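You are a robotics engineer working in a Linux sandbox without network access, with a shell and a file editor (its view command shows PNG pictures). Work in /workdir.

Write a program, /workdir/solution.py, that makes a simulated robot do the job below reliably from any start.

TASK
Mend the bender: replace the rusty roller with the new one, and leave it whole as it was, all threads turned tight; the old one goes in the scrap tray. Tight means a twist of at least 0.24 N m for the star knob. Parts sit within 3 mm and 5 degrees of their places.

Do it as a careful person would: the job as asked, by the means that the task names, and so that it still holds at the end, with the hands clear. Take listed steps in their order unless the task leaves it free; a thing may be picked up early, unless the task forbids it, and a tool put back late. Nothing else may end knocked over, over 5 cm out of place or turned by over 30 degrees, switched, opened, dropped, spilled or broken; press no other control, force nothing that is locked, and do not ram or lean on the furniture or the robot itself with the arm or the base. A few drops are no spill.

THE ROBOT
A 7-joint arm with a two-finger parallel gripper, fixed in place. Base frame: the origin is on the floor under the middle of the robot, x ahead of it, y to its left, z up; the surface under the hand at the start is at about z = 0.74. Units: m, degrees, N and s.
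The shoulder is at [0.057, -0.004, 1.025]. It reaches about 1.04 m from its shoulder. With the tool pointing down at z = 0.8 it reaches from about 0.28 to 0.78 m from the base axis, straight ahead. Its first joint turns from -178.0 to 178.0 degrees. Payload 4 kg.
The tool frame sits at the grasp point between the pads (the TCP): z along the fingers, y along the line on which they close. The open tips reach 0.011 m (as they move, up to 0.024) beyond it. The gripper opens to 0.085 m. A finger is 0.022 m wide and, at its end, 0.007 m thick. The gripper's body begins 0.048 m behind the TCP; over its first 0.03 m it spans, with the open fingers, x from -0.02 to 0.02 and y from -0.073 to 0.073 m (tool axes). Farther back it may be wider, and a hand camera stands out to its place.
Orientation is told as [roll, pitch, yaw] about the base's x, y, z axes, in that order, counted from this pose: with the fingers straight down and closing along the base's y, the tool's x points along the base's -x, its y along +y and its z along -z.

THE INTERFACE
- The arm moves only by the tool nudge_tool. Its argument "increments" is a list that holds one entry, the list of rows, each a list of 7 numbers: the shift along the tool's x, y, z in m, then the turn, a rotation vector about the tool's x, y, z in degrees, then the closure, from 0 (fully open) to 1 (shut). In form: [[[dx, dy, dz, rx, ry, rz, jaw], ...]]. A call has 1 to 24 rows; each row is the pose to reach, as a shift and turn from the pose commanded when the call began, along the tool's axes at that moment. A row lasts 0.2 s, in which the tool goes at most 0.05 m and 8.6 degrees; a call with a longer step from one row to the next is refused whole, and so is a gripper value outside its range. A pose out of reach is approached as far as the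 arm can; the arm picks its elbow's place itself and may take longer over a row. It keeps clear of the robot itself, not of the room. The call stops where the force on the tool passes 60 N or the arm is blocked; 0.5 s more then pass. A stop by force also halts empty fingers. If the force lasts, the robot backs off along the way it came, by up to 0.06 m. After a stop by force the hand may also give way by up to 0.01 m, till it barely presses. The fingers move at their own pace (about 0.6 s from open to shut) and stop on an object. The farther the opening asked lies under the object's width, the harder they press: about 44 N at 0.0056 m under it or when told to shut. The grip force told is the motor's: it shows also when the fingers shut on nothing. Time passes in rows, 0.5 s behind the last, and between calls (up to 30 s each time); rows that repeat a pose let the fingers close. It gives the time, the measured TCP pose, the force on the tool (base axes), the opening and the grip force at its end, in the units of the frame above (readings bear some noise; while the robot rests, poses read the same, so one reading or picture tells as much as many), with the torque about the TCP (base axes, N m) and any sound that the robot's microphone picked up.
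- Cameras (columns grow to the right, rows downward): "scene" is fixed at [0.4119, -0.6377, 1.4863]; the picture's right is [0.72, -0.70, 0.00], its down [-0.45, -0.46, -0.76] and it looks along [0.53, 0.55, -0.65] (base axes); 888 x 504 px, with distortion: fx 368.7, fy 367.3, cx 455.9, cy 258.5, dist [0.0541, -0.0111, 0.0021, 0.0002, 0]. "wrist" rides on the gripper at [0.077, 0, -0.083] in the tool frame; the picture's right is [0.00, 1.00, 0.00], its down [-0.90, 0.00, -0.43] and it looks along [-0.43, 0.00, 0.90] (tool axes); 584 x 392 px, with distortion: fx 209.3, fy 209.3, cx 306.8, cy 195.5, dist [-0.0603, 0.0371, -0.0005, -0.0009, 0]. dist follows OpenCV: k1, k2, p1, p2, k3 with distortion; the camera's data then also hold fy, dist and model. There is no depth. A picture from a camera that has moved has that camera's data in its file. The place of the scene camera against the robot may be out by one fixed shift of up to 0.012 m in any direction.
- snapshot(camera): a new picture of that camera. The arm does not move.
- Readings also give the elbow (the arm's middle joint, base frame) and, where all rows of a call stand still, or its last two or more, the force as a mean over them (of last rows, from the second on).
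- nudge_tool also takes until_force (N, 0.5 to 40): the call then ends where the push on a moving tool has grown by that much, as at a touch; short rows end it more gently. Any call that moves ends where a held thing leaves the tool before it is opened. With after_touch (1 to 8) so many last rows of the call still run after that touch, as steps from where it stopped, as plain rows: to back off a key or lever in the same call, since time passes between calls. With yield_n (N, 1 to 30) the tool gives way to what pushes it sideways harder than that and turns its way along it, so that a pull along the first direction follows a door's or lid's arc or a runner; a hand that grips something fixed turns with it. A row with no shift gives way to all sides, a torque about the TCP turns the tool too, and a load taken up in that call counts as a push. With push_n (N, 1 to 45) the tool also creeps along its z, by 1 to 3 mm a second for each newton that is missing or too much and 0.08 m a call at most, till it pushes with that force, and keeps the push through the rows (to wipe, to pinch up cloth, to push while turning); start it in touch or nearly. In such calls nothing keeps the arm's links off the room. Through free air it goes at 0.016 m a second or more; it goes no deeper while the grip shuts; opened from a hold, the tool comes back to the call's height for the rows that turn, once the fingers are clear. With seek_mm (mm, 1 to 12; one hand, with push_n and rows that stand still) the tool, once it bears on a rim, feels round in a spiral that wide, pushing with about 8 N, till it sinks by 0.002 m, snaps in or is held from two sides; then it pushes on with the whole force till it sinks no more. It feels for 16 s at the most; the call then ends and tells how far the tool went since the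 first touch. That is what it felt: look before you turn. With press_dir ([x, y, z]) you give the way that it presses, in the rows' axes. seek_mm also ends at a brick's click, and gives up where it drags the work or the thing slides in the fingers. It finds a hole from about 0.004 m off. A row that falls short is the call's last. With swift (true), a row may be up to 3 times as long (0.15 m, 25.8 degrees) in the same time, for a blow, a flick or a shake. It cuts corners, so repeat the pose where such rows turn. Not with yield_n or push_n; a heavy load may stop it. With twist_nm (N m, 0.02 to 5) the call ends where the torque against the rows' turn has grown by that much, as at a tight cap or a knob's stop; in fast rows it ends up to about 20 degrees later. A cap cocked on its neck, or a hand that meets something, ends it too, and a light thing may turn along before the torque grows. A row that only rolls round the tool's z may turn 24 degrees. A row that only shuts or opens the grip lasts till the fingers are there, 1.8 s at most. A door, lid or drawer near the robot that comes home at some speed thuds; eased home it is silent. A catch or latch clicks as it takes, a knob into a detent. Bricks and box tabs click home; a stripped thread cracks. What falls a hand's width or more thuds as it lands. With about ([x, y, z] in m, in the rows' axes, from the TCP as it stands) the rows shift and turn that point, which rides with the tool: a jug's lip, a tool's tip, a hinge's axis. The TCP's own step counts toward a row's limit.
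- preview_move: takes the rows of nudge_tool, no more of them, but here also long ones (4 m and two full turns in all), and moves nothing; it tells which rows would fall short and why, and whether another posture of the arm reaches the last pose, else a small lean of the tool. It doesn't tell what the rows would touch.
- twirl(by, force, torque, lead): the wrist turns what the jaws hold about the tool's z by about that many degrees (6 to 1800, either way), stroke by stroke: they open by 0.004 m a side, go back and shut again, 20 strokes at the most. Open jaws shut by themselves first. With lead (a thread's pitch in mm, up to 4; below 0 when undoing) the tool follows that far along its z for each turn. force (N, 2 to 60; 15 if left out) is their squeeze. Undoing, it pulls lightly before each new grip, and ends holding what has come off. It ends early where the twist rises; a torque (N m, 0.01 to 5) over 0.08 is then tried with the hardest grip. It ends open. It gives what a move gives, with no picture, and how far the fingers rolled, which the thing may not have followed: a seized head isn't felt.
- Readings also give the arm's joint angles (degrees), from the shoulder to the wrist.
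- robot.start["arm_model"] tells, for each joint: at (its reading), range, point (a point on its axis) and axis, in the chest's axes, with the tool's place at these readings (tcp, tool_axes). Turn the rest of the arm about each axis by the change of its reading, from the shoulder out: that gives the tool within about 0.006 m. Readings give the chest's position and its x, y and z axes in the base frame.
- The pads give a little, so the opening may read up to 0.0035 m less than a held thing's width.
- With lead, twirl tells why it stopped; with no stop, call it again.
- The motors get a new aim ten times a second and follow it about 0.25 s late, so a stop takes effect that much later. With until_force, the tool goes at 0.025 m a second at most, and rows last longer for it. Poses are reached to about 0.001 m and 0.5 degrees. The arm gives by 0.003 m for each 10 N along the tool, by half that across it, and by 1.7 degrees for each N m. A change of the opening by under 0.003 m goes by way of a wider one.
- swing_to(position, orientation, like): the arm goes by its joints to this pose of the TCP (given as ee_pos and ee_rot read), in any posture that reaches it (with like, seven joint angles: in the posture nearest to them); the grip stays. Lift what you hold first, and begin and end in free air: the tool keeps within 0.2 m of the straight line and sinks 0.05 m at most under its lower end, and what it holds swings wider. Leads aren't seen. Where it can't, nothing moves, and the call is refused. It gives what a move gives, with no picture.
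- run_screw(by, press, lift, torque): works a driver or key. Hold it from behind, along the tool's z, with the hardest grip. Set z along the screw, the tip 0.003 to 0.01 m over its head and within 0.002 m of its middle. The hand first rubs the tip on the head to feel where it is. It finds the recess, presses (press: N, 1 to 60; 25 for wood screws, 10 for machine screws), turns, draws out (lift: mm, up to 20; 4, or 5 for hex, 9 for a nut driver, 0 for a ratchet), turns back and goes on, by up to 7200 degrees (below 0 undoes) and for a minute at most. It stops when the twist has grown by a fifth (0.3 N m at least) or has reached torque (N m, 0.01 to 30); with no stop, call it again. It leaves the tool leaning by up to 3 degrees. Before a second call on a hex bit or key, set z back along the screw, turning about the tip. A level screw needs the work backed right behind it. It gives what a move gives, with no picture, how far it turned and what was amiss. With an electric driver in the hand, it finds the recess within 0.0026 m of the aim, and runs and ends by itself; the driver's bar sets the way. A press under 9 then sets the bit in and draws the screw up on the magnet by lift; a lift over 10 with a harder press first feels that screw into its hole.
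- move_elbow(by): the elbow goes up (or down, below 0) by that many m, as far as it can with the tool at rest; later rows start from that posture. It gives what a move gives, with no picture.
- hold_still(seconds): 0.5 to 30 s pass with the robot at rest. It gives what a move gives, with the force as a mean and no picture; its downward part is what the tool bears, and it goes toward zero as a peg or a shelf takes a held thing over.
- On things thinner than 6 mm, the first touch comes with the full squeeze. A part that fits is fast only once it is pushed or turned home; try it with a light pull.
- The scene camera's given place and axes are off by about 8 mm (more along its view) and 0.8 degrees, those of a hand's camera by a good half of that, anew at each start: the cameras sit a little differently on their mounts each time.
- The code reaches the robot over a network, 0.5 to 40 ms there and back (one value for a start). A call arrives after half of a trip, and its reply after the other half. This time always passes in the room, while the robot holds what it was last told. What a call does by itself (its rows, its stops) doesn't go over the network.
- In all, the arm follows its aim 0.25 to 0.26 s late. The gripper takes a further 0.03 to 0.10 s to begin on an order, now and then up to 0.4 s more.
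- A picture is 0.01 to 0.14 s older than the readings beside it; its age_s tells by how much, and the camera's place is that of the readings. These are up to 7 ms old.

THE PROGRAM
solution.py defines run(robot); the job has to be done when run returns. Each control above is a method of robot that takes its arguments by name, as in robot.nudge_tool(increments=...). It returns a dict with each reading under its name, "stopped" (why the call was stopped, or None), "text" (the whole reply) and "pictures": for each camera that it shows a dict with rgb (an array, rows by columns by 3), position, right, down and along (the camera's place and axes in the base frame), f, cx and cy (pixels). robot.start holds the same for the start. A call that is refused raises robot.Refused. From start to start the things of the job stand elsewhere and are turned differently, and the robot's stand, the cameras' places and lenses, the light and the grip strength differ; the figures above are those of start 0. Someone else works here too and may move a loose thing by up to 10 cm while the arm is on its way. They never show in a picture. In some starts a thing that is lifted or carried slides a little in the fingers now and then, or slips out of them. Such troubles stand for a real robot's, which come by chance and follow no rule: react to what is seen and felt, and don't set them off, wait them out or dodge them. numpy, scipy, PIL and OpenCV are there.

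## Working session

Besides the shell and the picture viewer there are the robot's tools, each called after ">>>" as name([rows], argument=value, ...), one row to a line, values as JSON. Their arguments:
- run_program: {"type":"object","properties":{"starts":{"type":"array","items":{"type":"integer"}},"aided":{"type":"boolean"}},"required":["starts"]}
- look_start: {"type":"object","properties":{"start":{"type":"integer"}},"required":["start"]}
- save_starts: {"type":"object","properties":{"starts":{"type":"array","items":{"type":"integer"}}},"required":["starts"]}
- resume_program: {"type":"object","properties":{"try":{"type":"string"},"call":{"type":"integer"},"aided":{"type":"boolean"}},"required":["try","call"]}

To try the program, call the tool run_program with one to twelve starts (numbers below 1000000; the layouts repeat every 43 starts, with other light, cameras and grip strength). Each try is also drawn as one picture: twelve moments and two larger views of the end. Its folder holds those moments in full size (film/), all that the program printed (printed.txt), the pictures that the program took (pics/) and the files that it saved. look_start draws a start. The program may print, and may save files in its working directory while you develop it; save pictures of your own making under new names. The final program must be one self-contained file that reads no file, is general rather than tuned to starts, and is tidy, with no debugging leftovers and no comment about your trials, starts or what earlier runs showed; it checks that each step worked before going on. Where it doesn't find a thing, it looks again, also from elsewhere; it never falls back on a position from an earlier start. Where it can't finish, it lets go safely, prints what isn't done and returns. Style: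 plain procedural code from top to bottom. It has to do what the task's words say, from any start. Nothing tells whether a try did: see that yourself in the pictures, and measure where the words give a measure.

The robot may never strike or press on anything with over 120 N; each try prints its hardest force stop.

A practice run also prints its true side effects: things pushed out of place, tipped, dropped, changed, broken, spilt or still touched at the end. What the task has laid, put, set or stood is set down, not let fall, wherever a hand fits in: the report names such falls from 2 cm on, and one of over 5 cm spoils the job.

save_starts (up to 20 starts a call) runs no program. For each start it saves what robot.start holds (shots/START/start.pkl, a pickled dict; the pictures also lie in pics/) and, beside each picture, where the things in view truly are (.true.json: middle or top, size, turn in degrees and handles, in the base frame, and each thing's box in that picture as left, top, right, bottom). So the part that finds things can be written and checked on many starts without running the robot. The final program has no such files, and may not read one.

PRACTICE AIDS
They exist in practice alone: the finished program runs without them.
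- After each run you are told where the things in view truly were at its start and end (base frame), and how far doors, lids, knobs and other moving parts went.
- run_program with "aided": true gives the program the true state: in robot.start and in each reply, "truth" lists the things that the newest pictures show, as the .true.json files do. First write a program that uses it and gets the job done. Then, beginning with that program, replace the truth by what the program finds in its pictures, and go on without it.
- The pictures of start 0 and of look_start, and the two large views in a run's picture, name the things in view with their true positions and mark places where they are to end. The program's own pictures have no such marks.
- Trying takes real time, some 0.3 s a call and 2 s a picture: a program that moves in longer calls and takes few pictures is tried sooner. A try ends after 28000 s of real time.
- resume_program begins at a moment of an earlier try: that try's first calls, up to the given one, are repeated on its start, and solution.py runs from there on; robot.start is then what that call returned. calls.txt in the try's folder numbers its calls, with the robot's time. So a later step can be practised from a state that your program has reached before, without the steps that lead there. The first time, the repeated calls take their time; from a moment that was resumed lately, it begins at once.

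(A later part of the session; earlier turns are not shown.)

```bash
cd /workdir && cmp solution.py final_v2.py && echo same && for d in runs/050_start* runs/051_start*; do echo "$d pics=$(ls $d/pics/*.png | wc -l) calls=$(wc -l < $d/calls.txt) printed: $(cat $d/printed.txt | tr '\n' '|' | cut -c1-200)"; done; cat sheet.py; ls runs/051_start207
```

```text
same
runs/050_start194 pics=41 calls=513 printed: The bender is mended, and the rusty roller is in the scrap tray.|
runs/050_start195 pics=43 calls=491 printed: The bender is mended, and the rusty roller is in the scrap tray.|
runs/050_start196 pics=41 calls=478 printed: The bender is mended, and the rusty roller is in the scrap tray.|
runs/050_start197 pics=55 calls=548 printed: The bender is mended, and the rusty roller is in the scrap tray.|
runs/050_start198 pics=49 calls=591 printed: The bender is mended, and the rusty roller is in the scrap tray.|
runs/050_start199 pics=41 calls=492 printed: The bender is mended, and the rusty roller is in the scrap tray.|
runs/050_start200 pics=41 calls=490 printed: The bender is mended, and the rusty roller is in the scrap tray.|
runs/050_start201 pics=41 calls=486 printed: The bender is mended, and the rusty roller is in the scrap tray.|
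runs/050_start202 pics=45 calls=508 printed: The bender is mended, and the rusty roller is in the scrap tray.|
runs/050_start203 pics=41 calls=523 printed: The bender is mended, and the rusty roller is in the scrap tray.|
runs/050_start204 pics=41 calls=509 printed: The bender is mended, and the rusty roller is in the scrap tray.|
runs/050_start205 pics=48 calls=546 printed: The bender is mended, and the rusty roller is in the scrap tray.|
runs/051_start206 pics=45 calls=496 printed: The bender is mended, and the rusty roller is in the scrap tray.|
runs/051_start207 pics=53 calls=552 printed: The bender is mended, and the rusty roller is in the scrap tray.|
runs/051_start208 pics=41 calls=489 printed: The bender is mended, and the rusty roller is in the scrap tray.|
runs/051_start209 pics=44 calls=497 printed: The bender is mended, and the rusty roller is in the scrap tray.|
runs/051_start210 pics=44 calls=524 printed: The bender is mended, and the rusty roller is in the scrap tray.|
runs/051_start211 pics=46 calls=527 printed: The bender is mended, and the rusty roller is in the scrap tray.|
runs/051_start212 pics=49 calls=581 printed: The bender is mended, and the rusty roller is in the scrap tray.|
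runs/051_start213 pics=41 calls=481 printed: The bender is mended, and the rusty roller is in the scrap tray.|
runs/051_start214 pics=41 calls=505 printed: The bender is mended, and the rusty roller is in the scrap tray.|
runs/051_start215 pics=41 calls=504 printed: The bender is mended, and the rusty roller is in the scrap tray.|
runs/051_start216 pics=41 calls=483 printed: The bender is mended, and the rusty roller is in the scrap tray.|
runs/051_start217 pics=42 calls=495 printed: The bender is mended, and the rusty roller is in the scrap tray.|
import cv2,numpy as np,glob,sys
fs=sorted(glob.glob(sys.argv[1]+'/pics/*_wrist.png'))[int(sys.argv[2]):int(sys.argv[3])]
ims=[]
for f in fs:
    im=cv2.resize(cv2.imread(f)[:330],(232,131),interpolation=cv2.INTER_AREA); cv2.putText(im,f.split('/')[-1][:3],(3,14),0,0.45,(0,0,255),1); ims.append(im)
while len(ims)%6: ims.append(ims[0]*0)
cv2.imwrite('v/sheet.png',np.vstack([np.hstack(ims[i:i+6]) for i in range(0,len(ims),6)]))
calls.txt
film
film.png
pics
printed.txt
solution.py
```

```bash
cd /workdir && for s in 207 212; do python3 sheet.py runs/051_start$s 0 70 && cp v/sheet.png v/sheet_$s.png; done; grep -il -E "thud|left the|slip" runs/05[01]_start*/calls.txt; head -5 runs/051_start207/calls.txt
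```

```text
1 0.8 s nudge_tool
2 8.0 s swing_to
3 8.1 s snapshot
4 17.1 s nudge_tool
5 17.9 s nudge_tool
```

View /workdir/v/sheet_207.png

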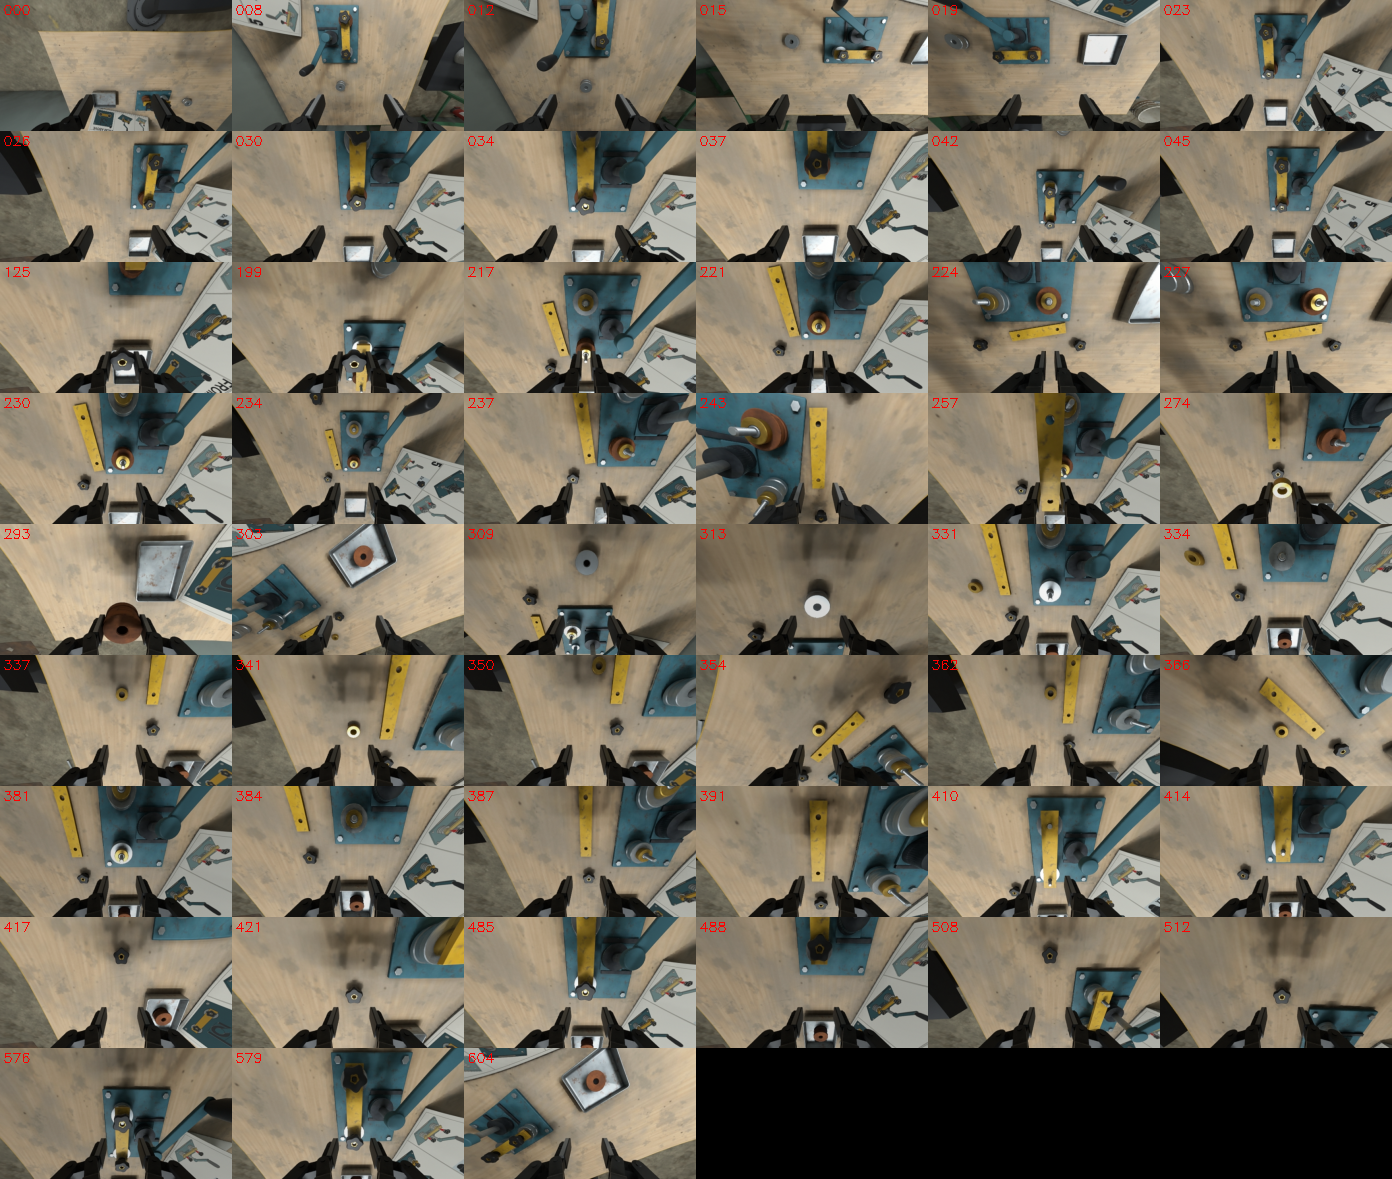

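View /workdir/v/sheet_212.png

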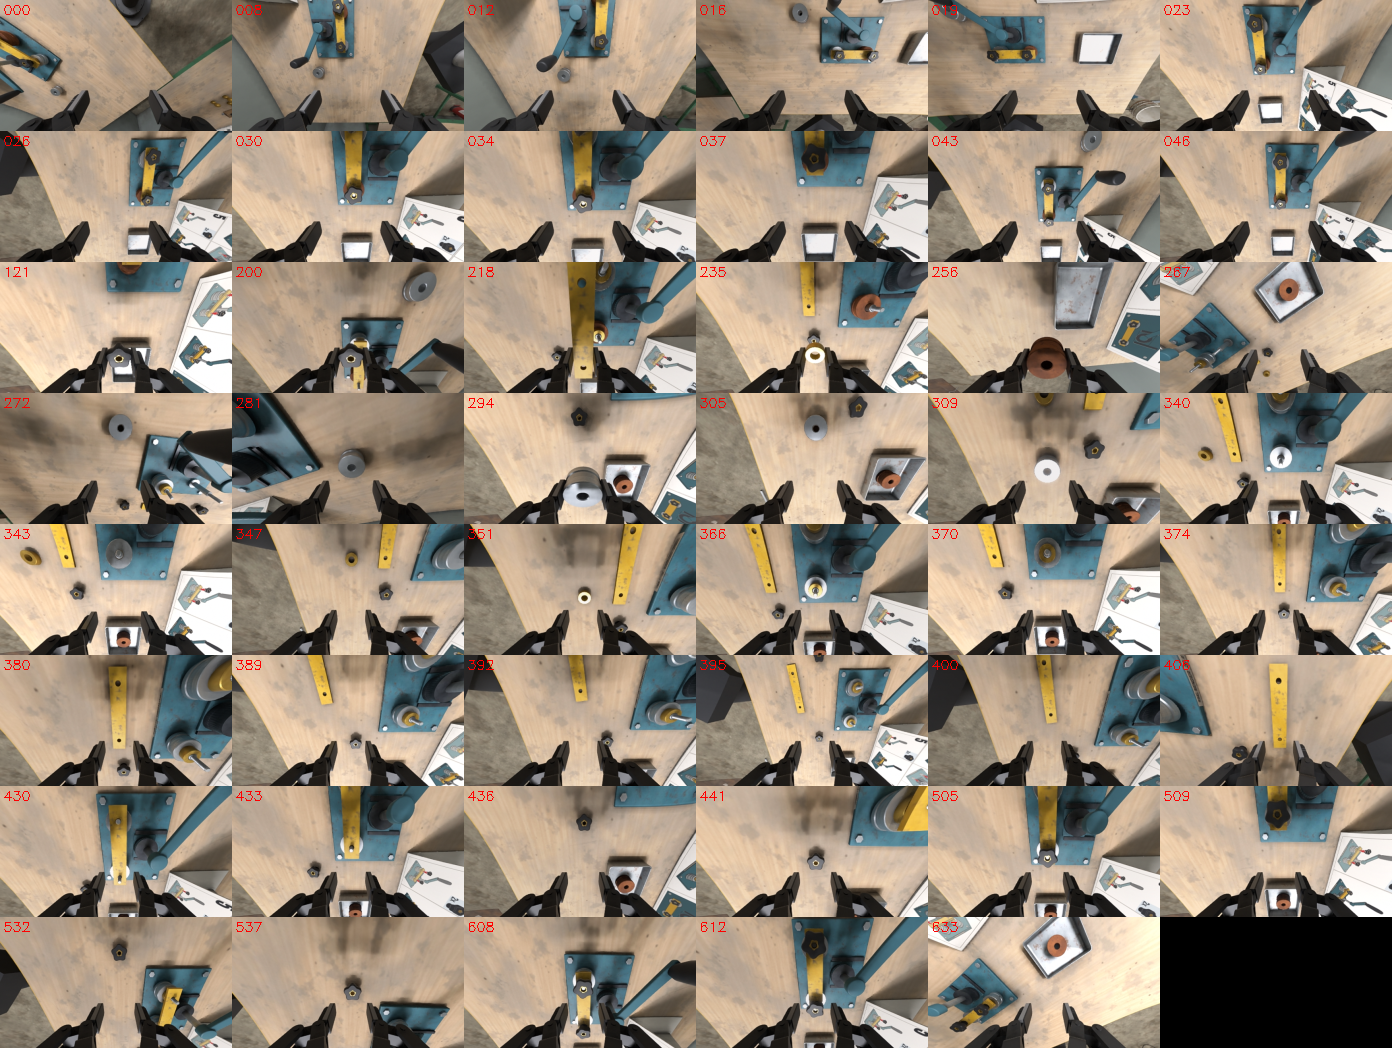

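```bash
cd /workdir && cat > sheet2.py <<'E'
import cv2,numpy as np,glob,sys
rows=[]
for d in sys.argv[2:]:
    fs=sorted(glob.glob(d+'/pics/*_wrist.png'))[12:]
    ims=[]
    for f in fs:
        im=cv2.resize(cv2.imread(f)[:330],(200,113),interpolation=cv2.INTER_AREA); cv2.putText(im,d[-3:]+':'+f.split('/')[-1][:3],(3,14),0,0.45,(0,0,255),1); ims.append(im)
    while len(ims)%8: ims.append(ims[0]*0)
    rows+= [np.hstack(ims[i:i+8]) for i in range(0,len(ims),8)]
cv2.imwrite(sys.argv[1],np.vstack(rows))
E
python3 sheet2.py v/sA.png runs/050_start195 runs/050_start202
python3 sheet2.py v/sB.png runs/050_start205 runs/051_start206
python3 sheet2.py v/sC.png runs/051_start209 runs/051_start210
python3 sheet2.py v/sD.png runs/051_start211 runs/051_start217
```

```text
(no output)
```

View /workdir/v/sA.png

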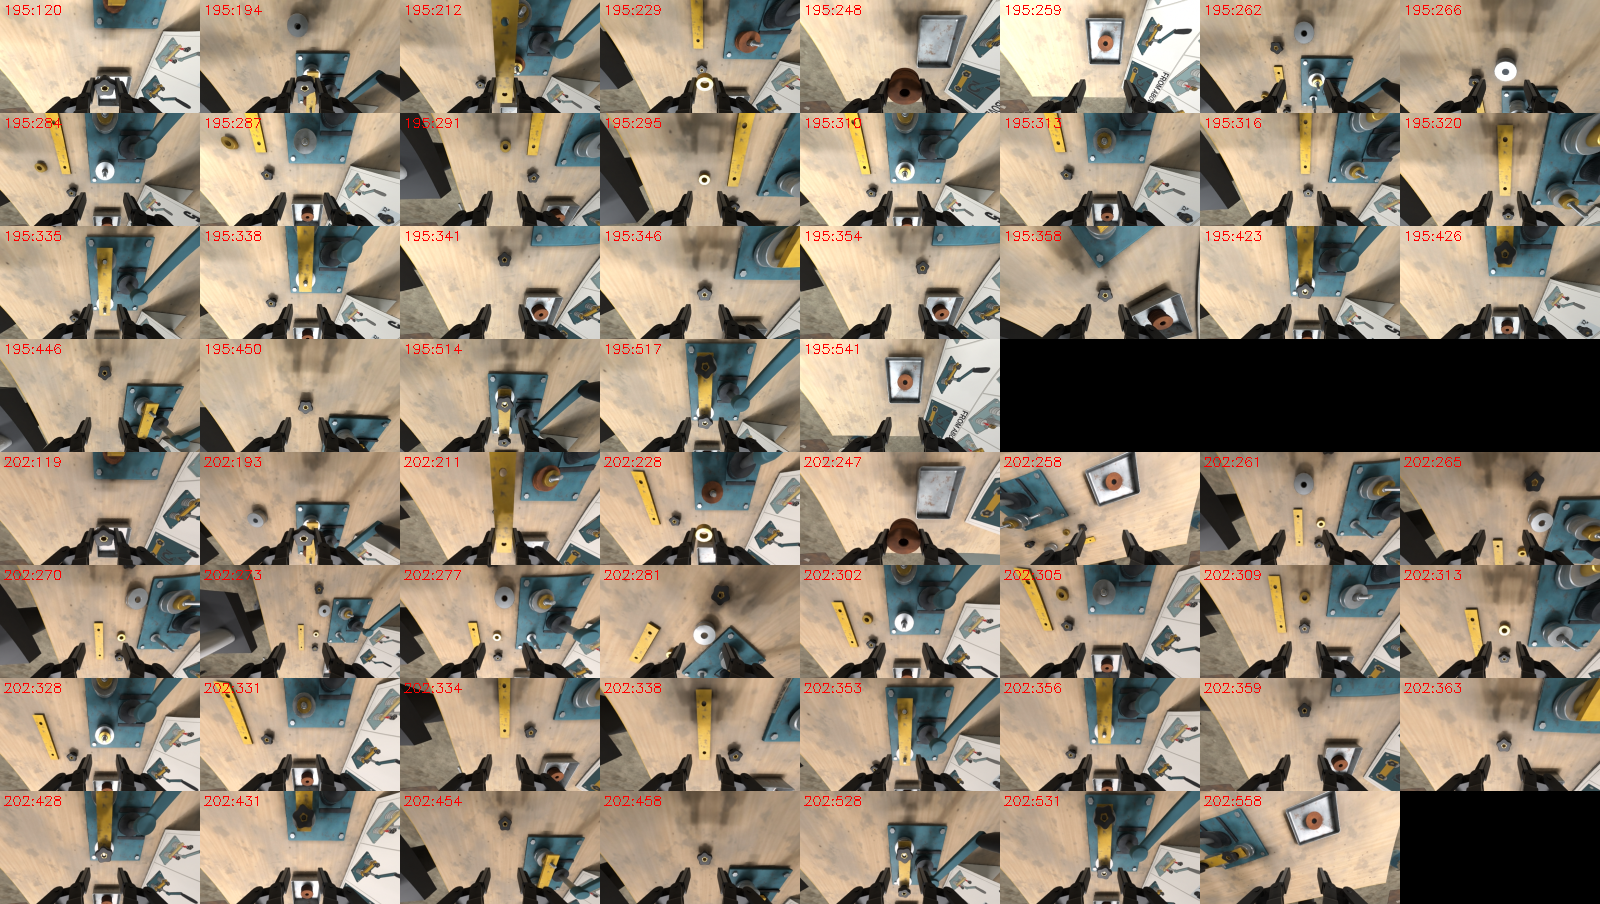

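View /workdir/v/sB.png

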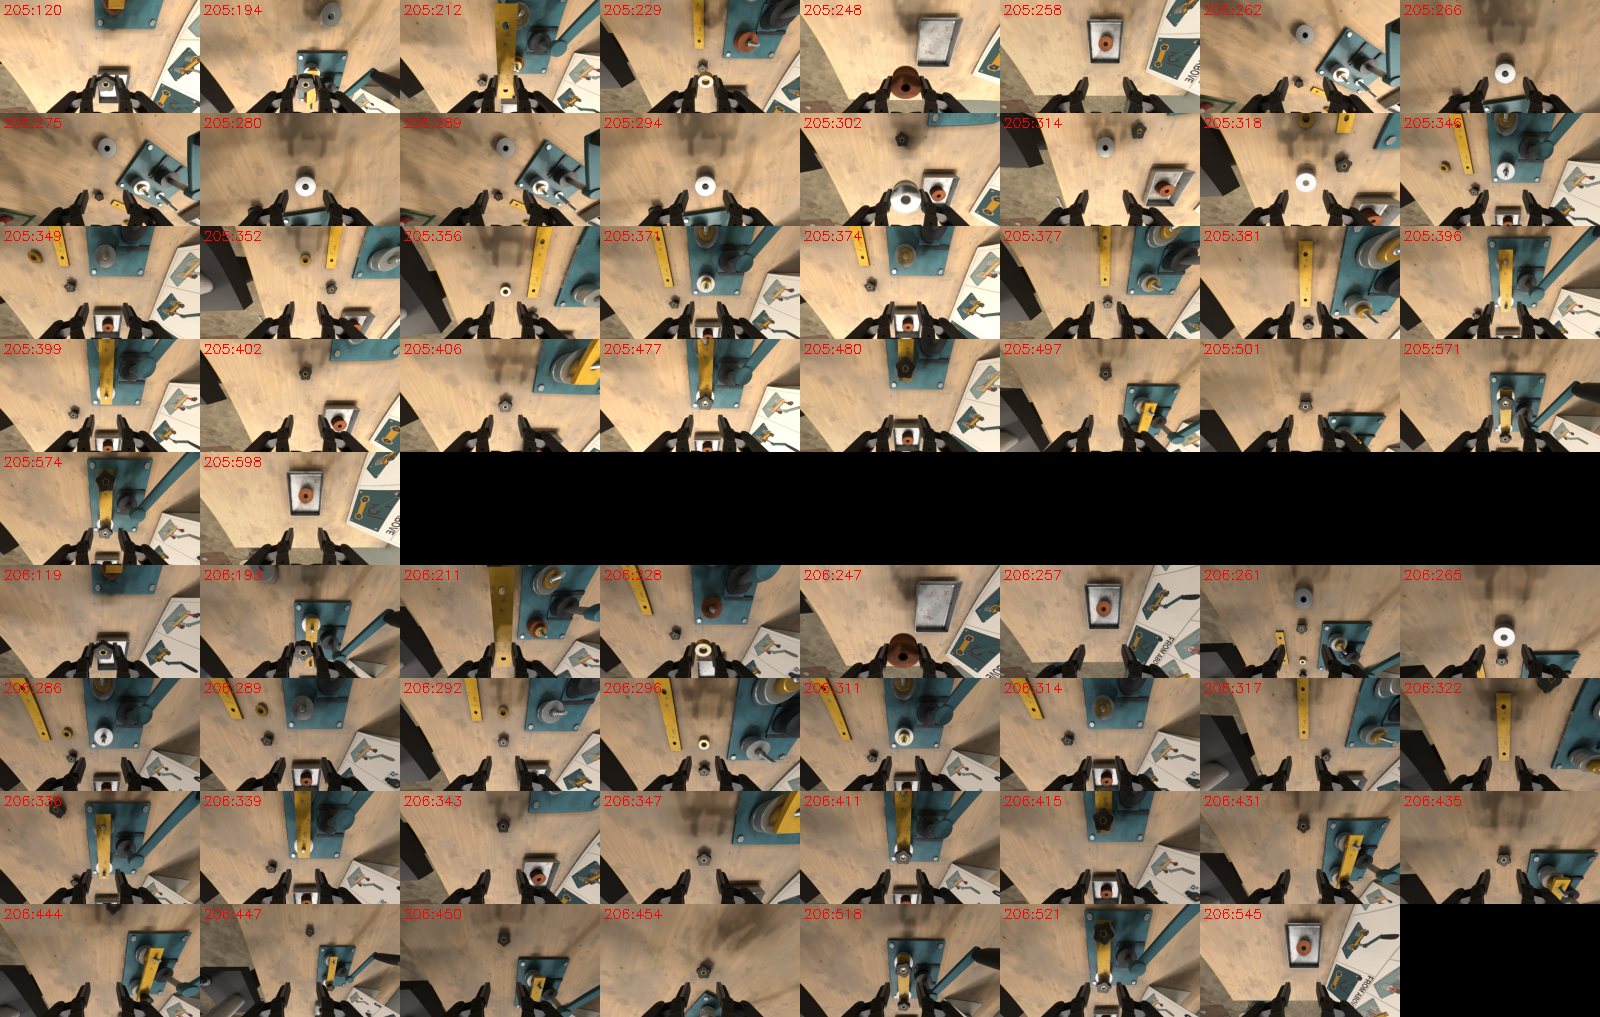

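View /workdir/v/sC.png

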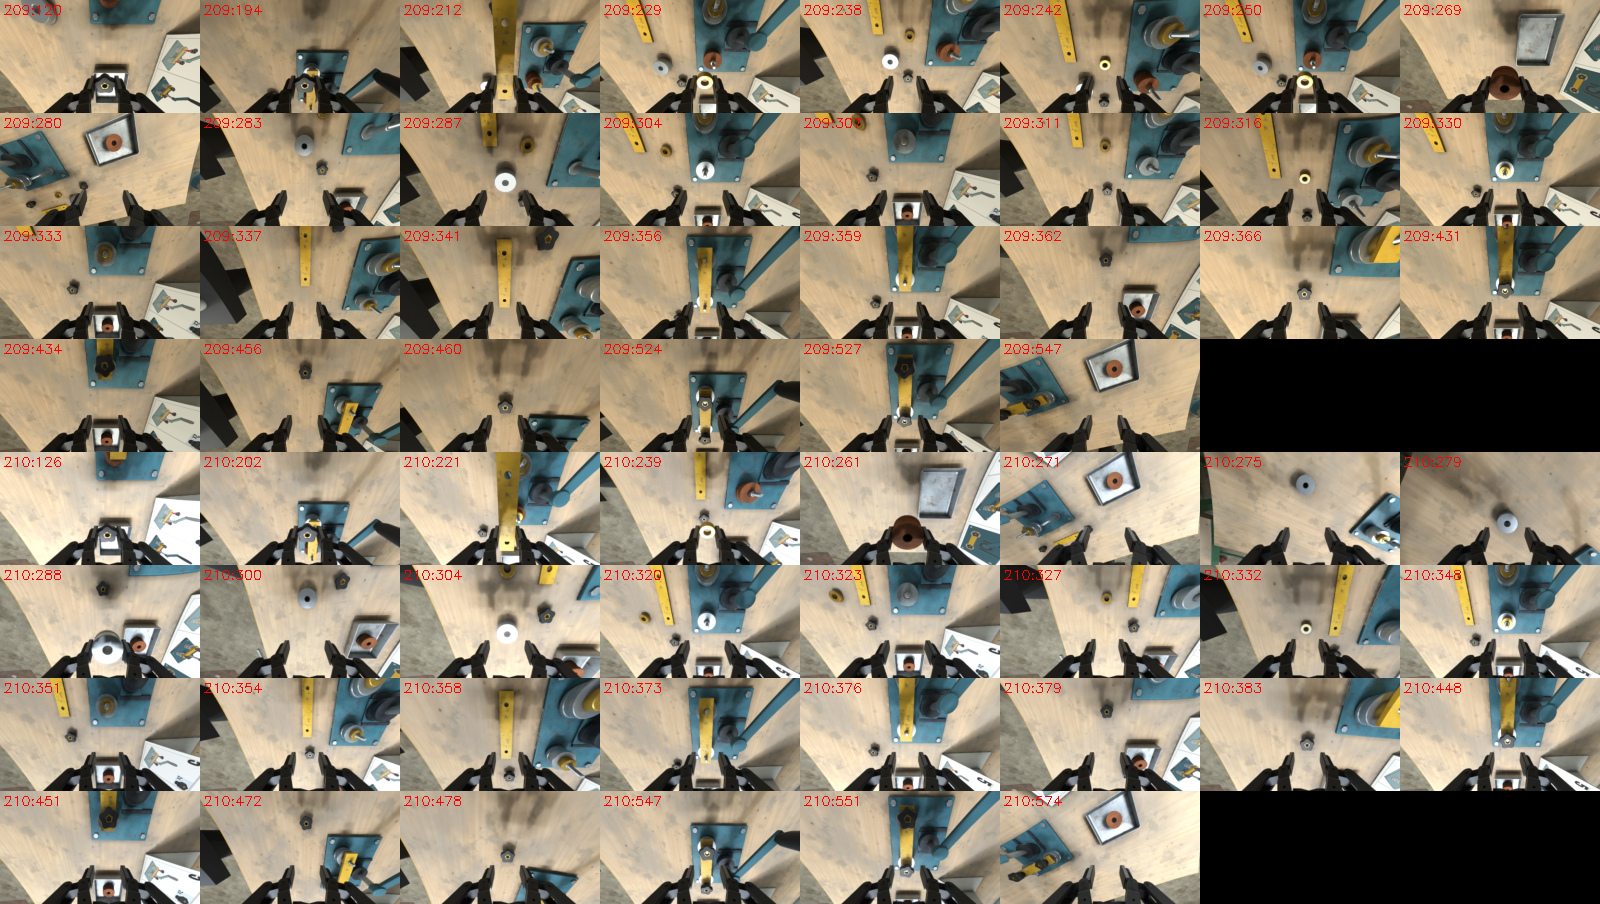

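View /workdir/v/sD.png

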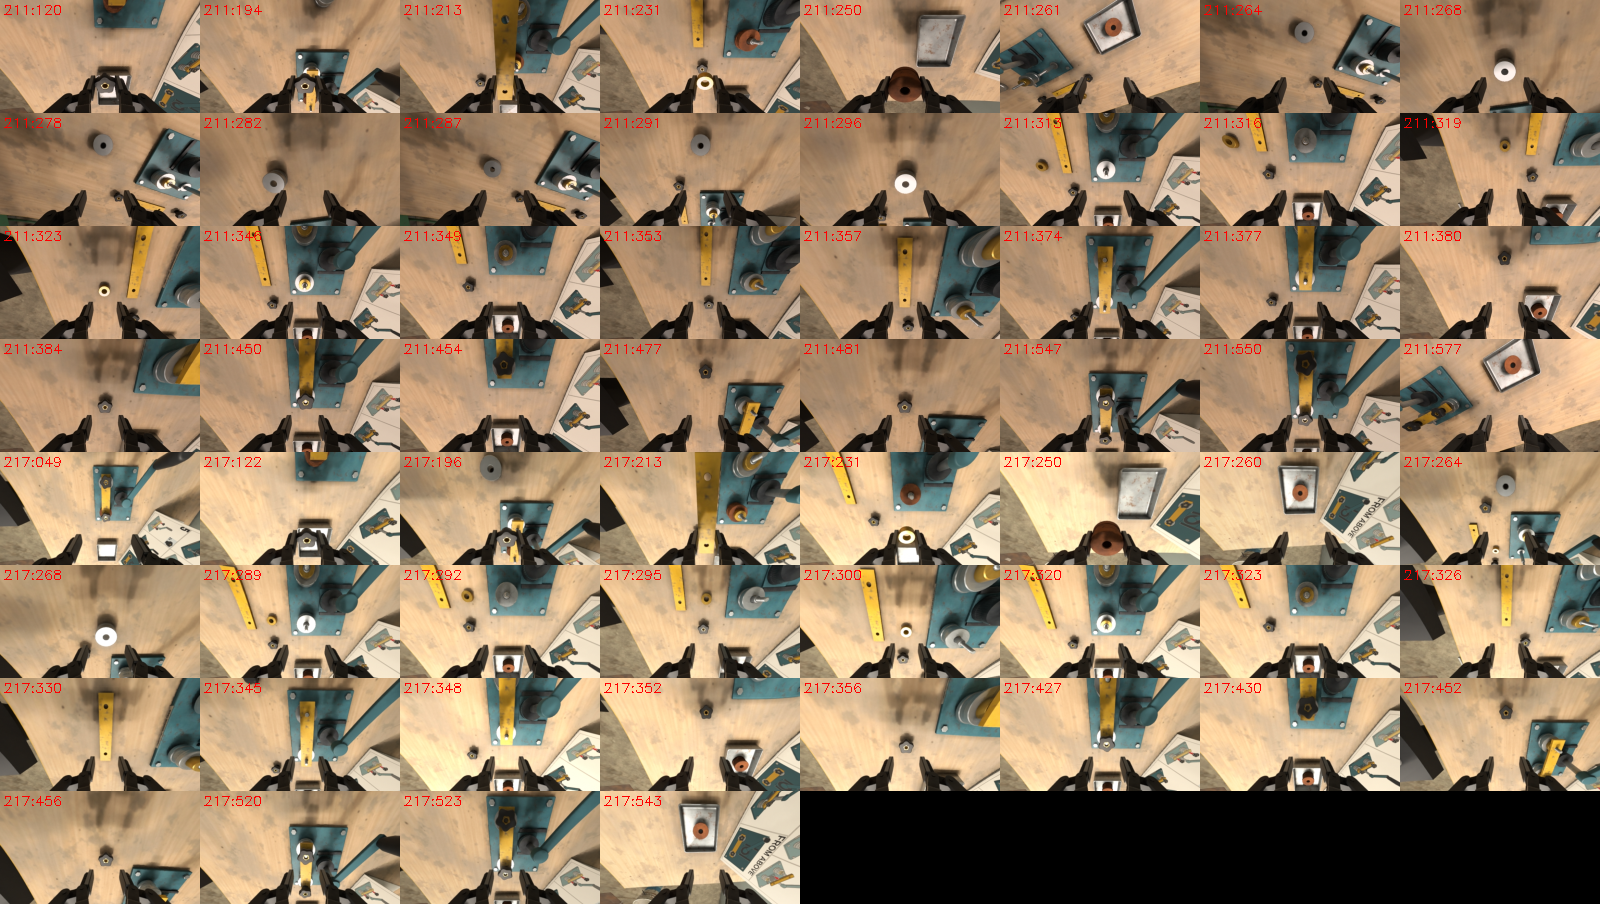

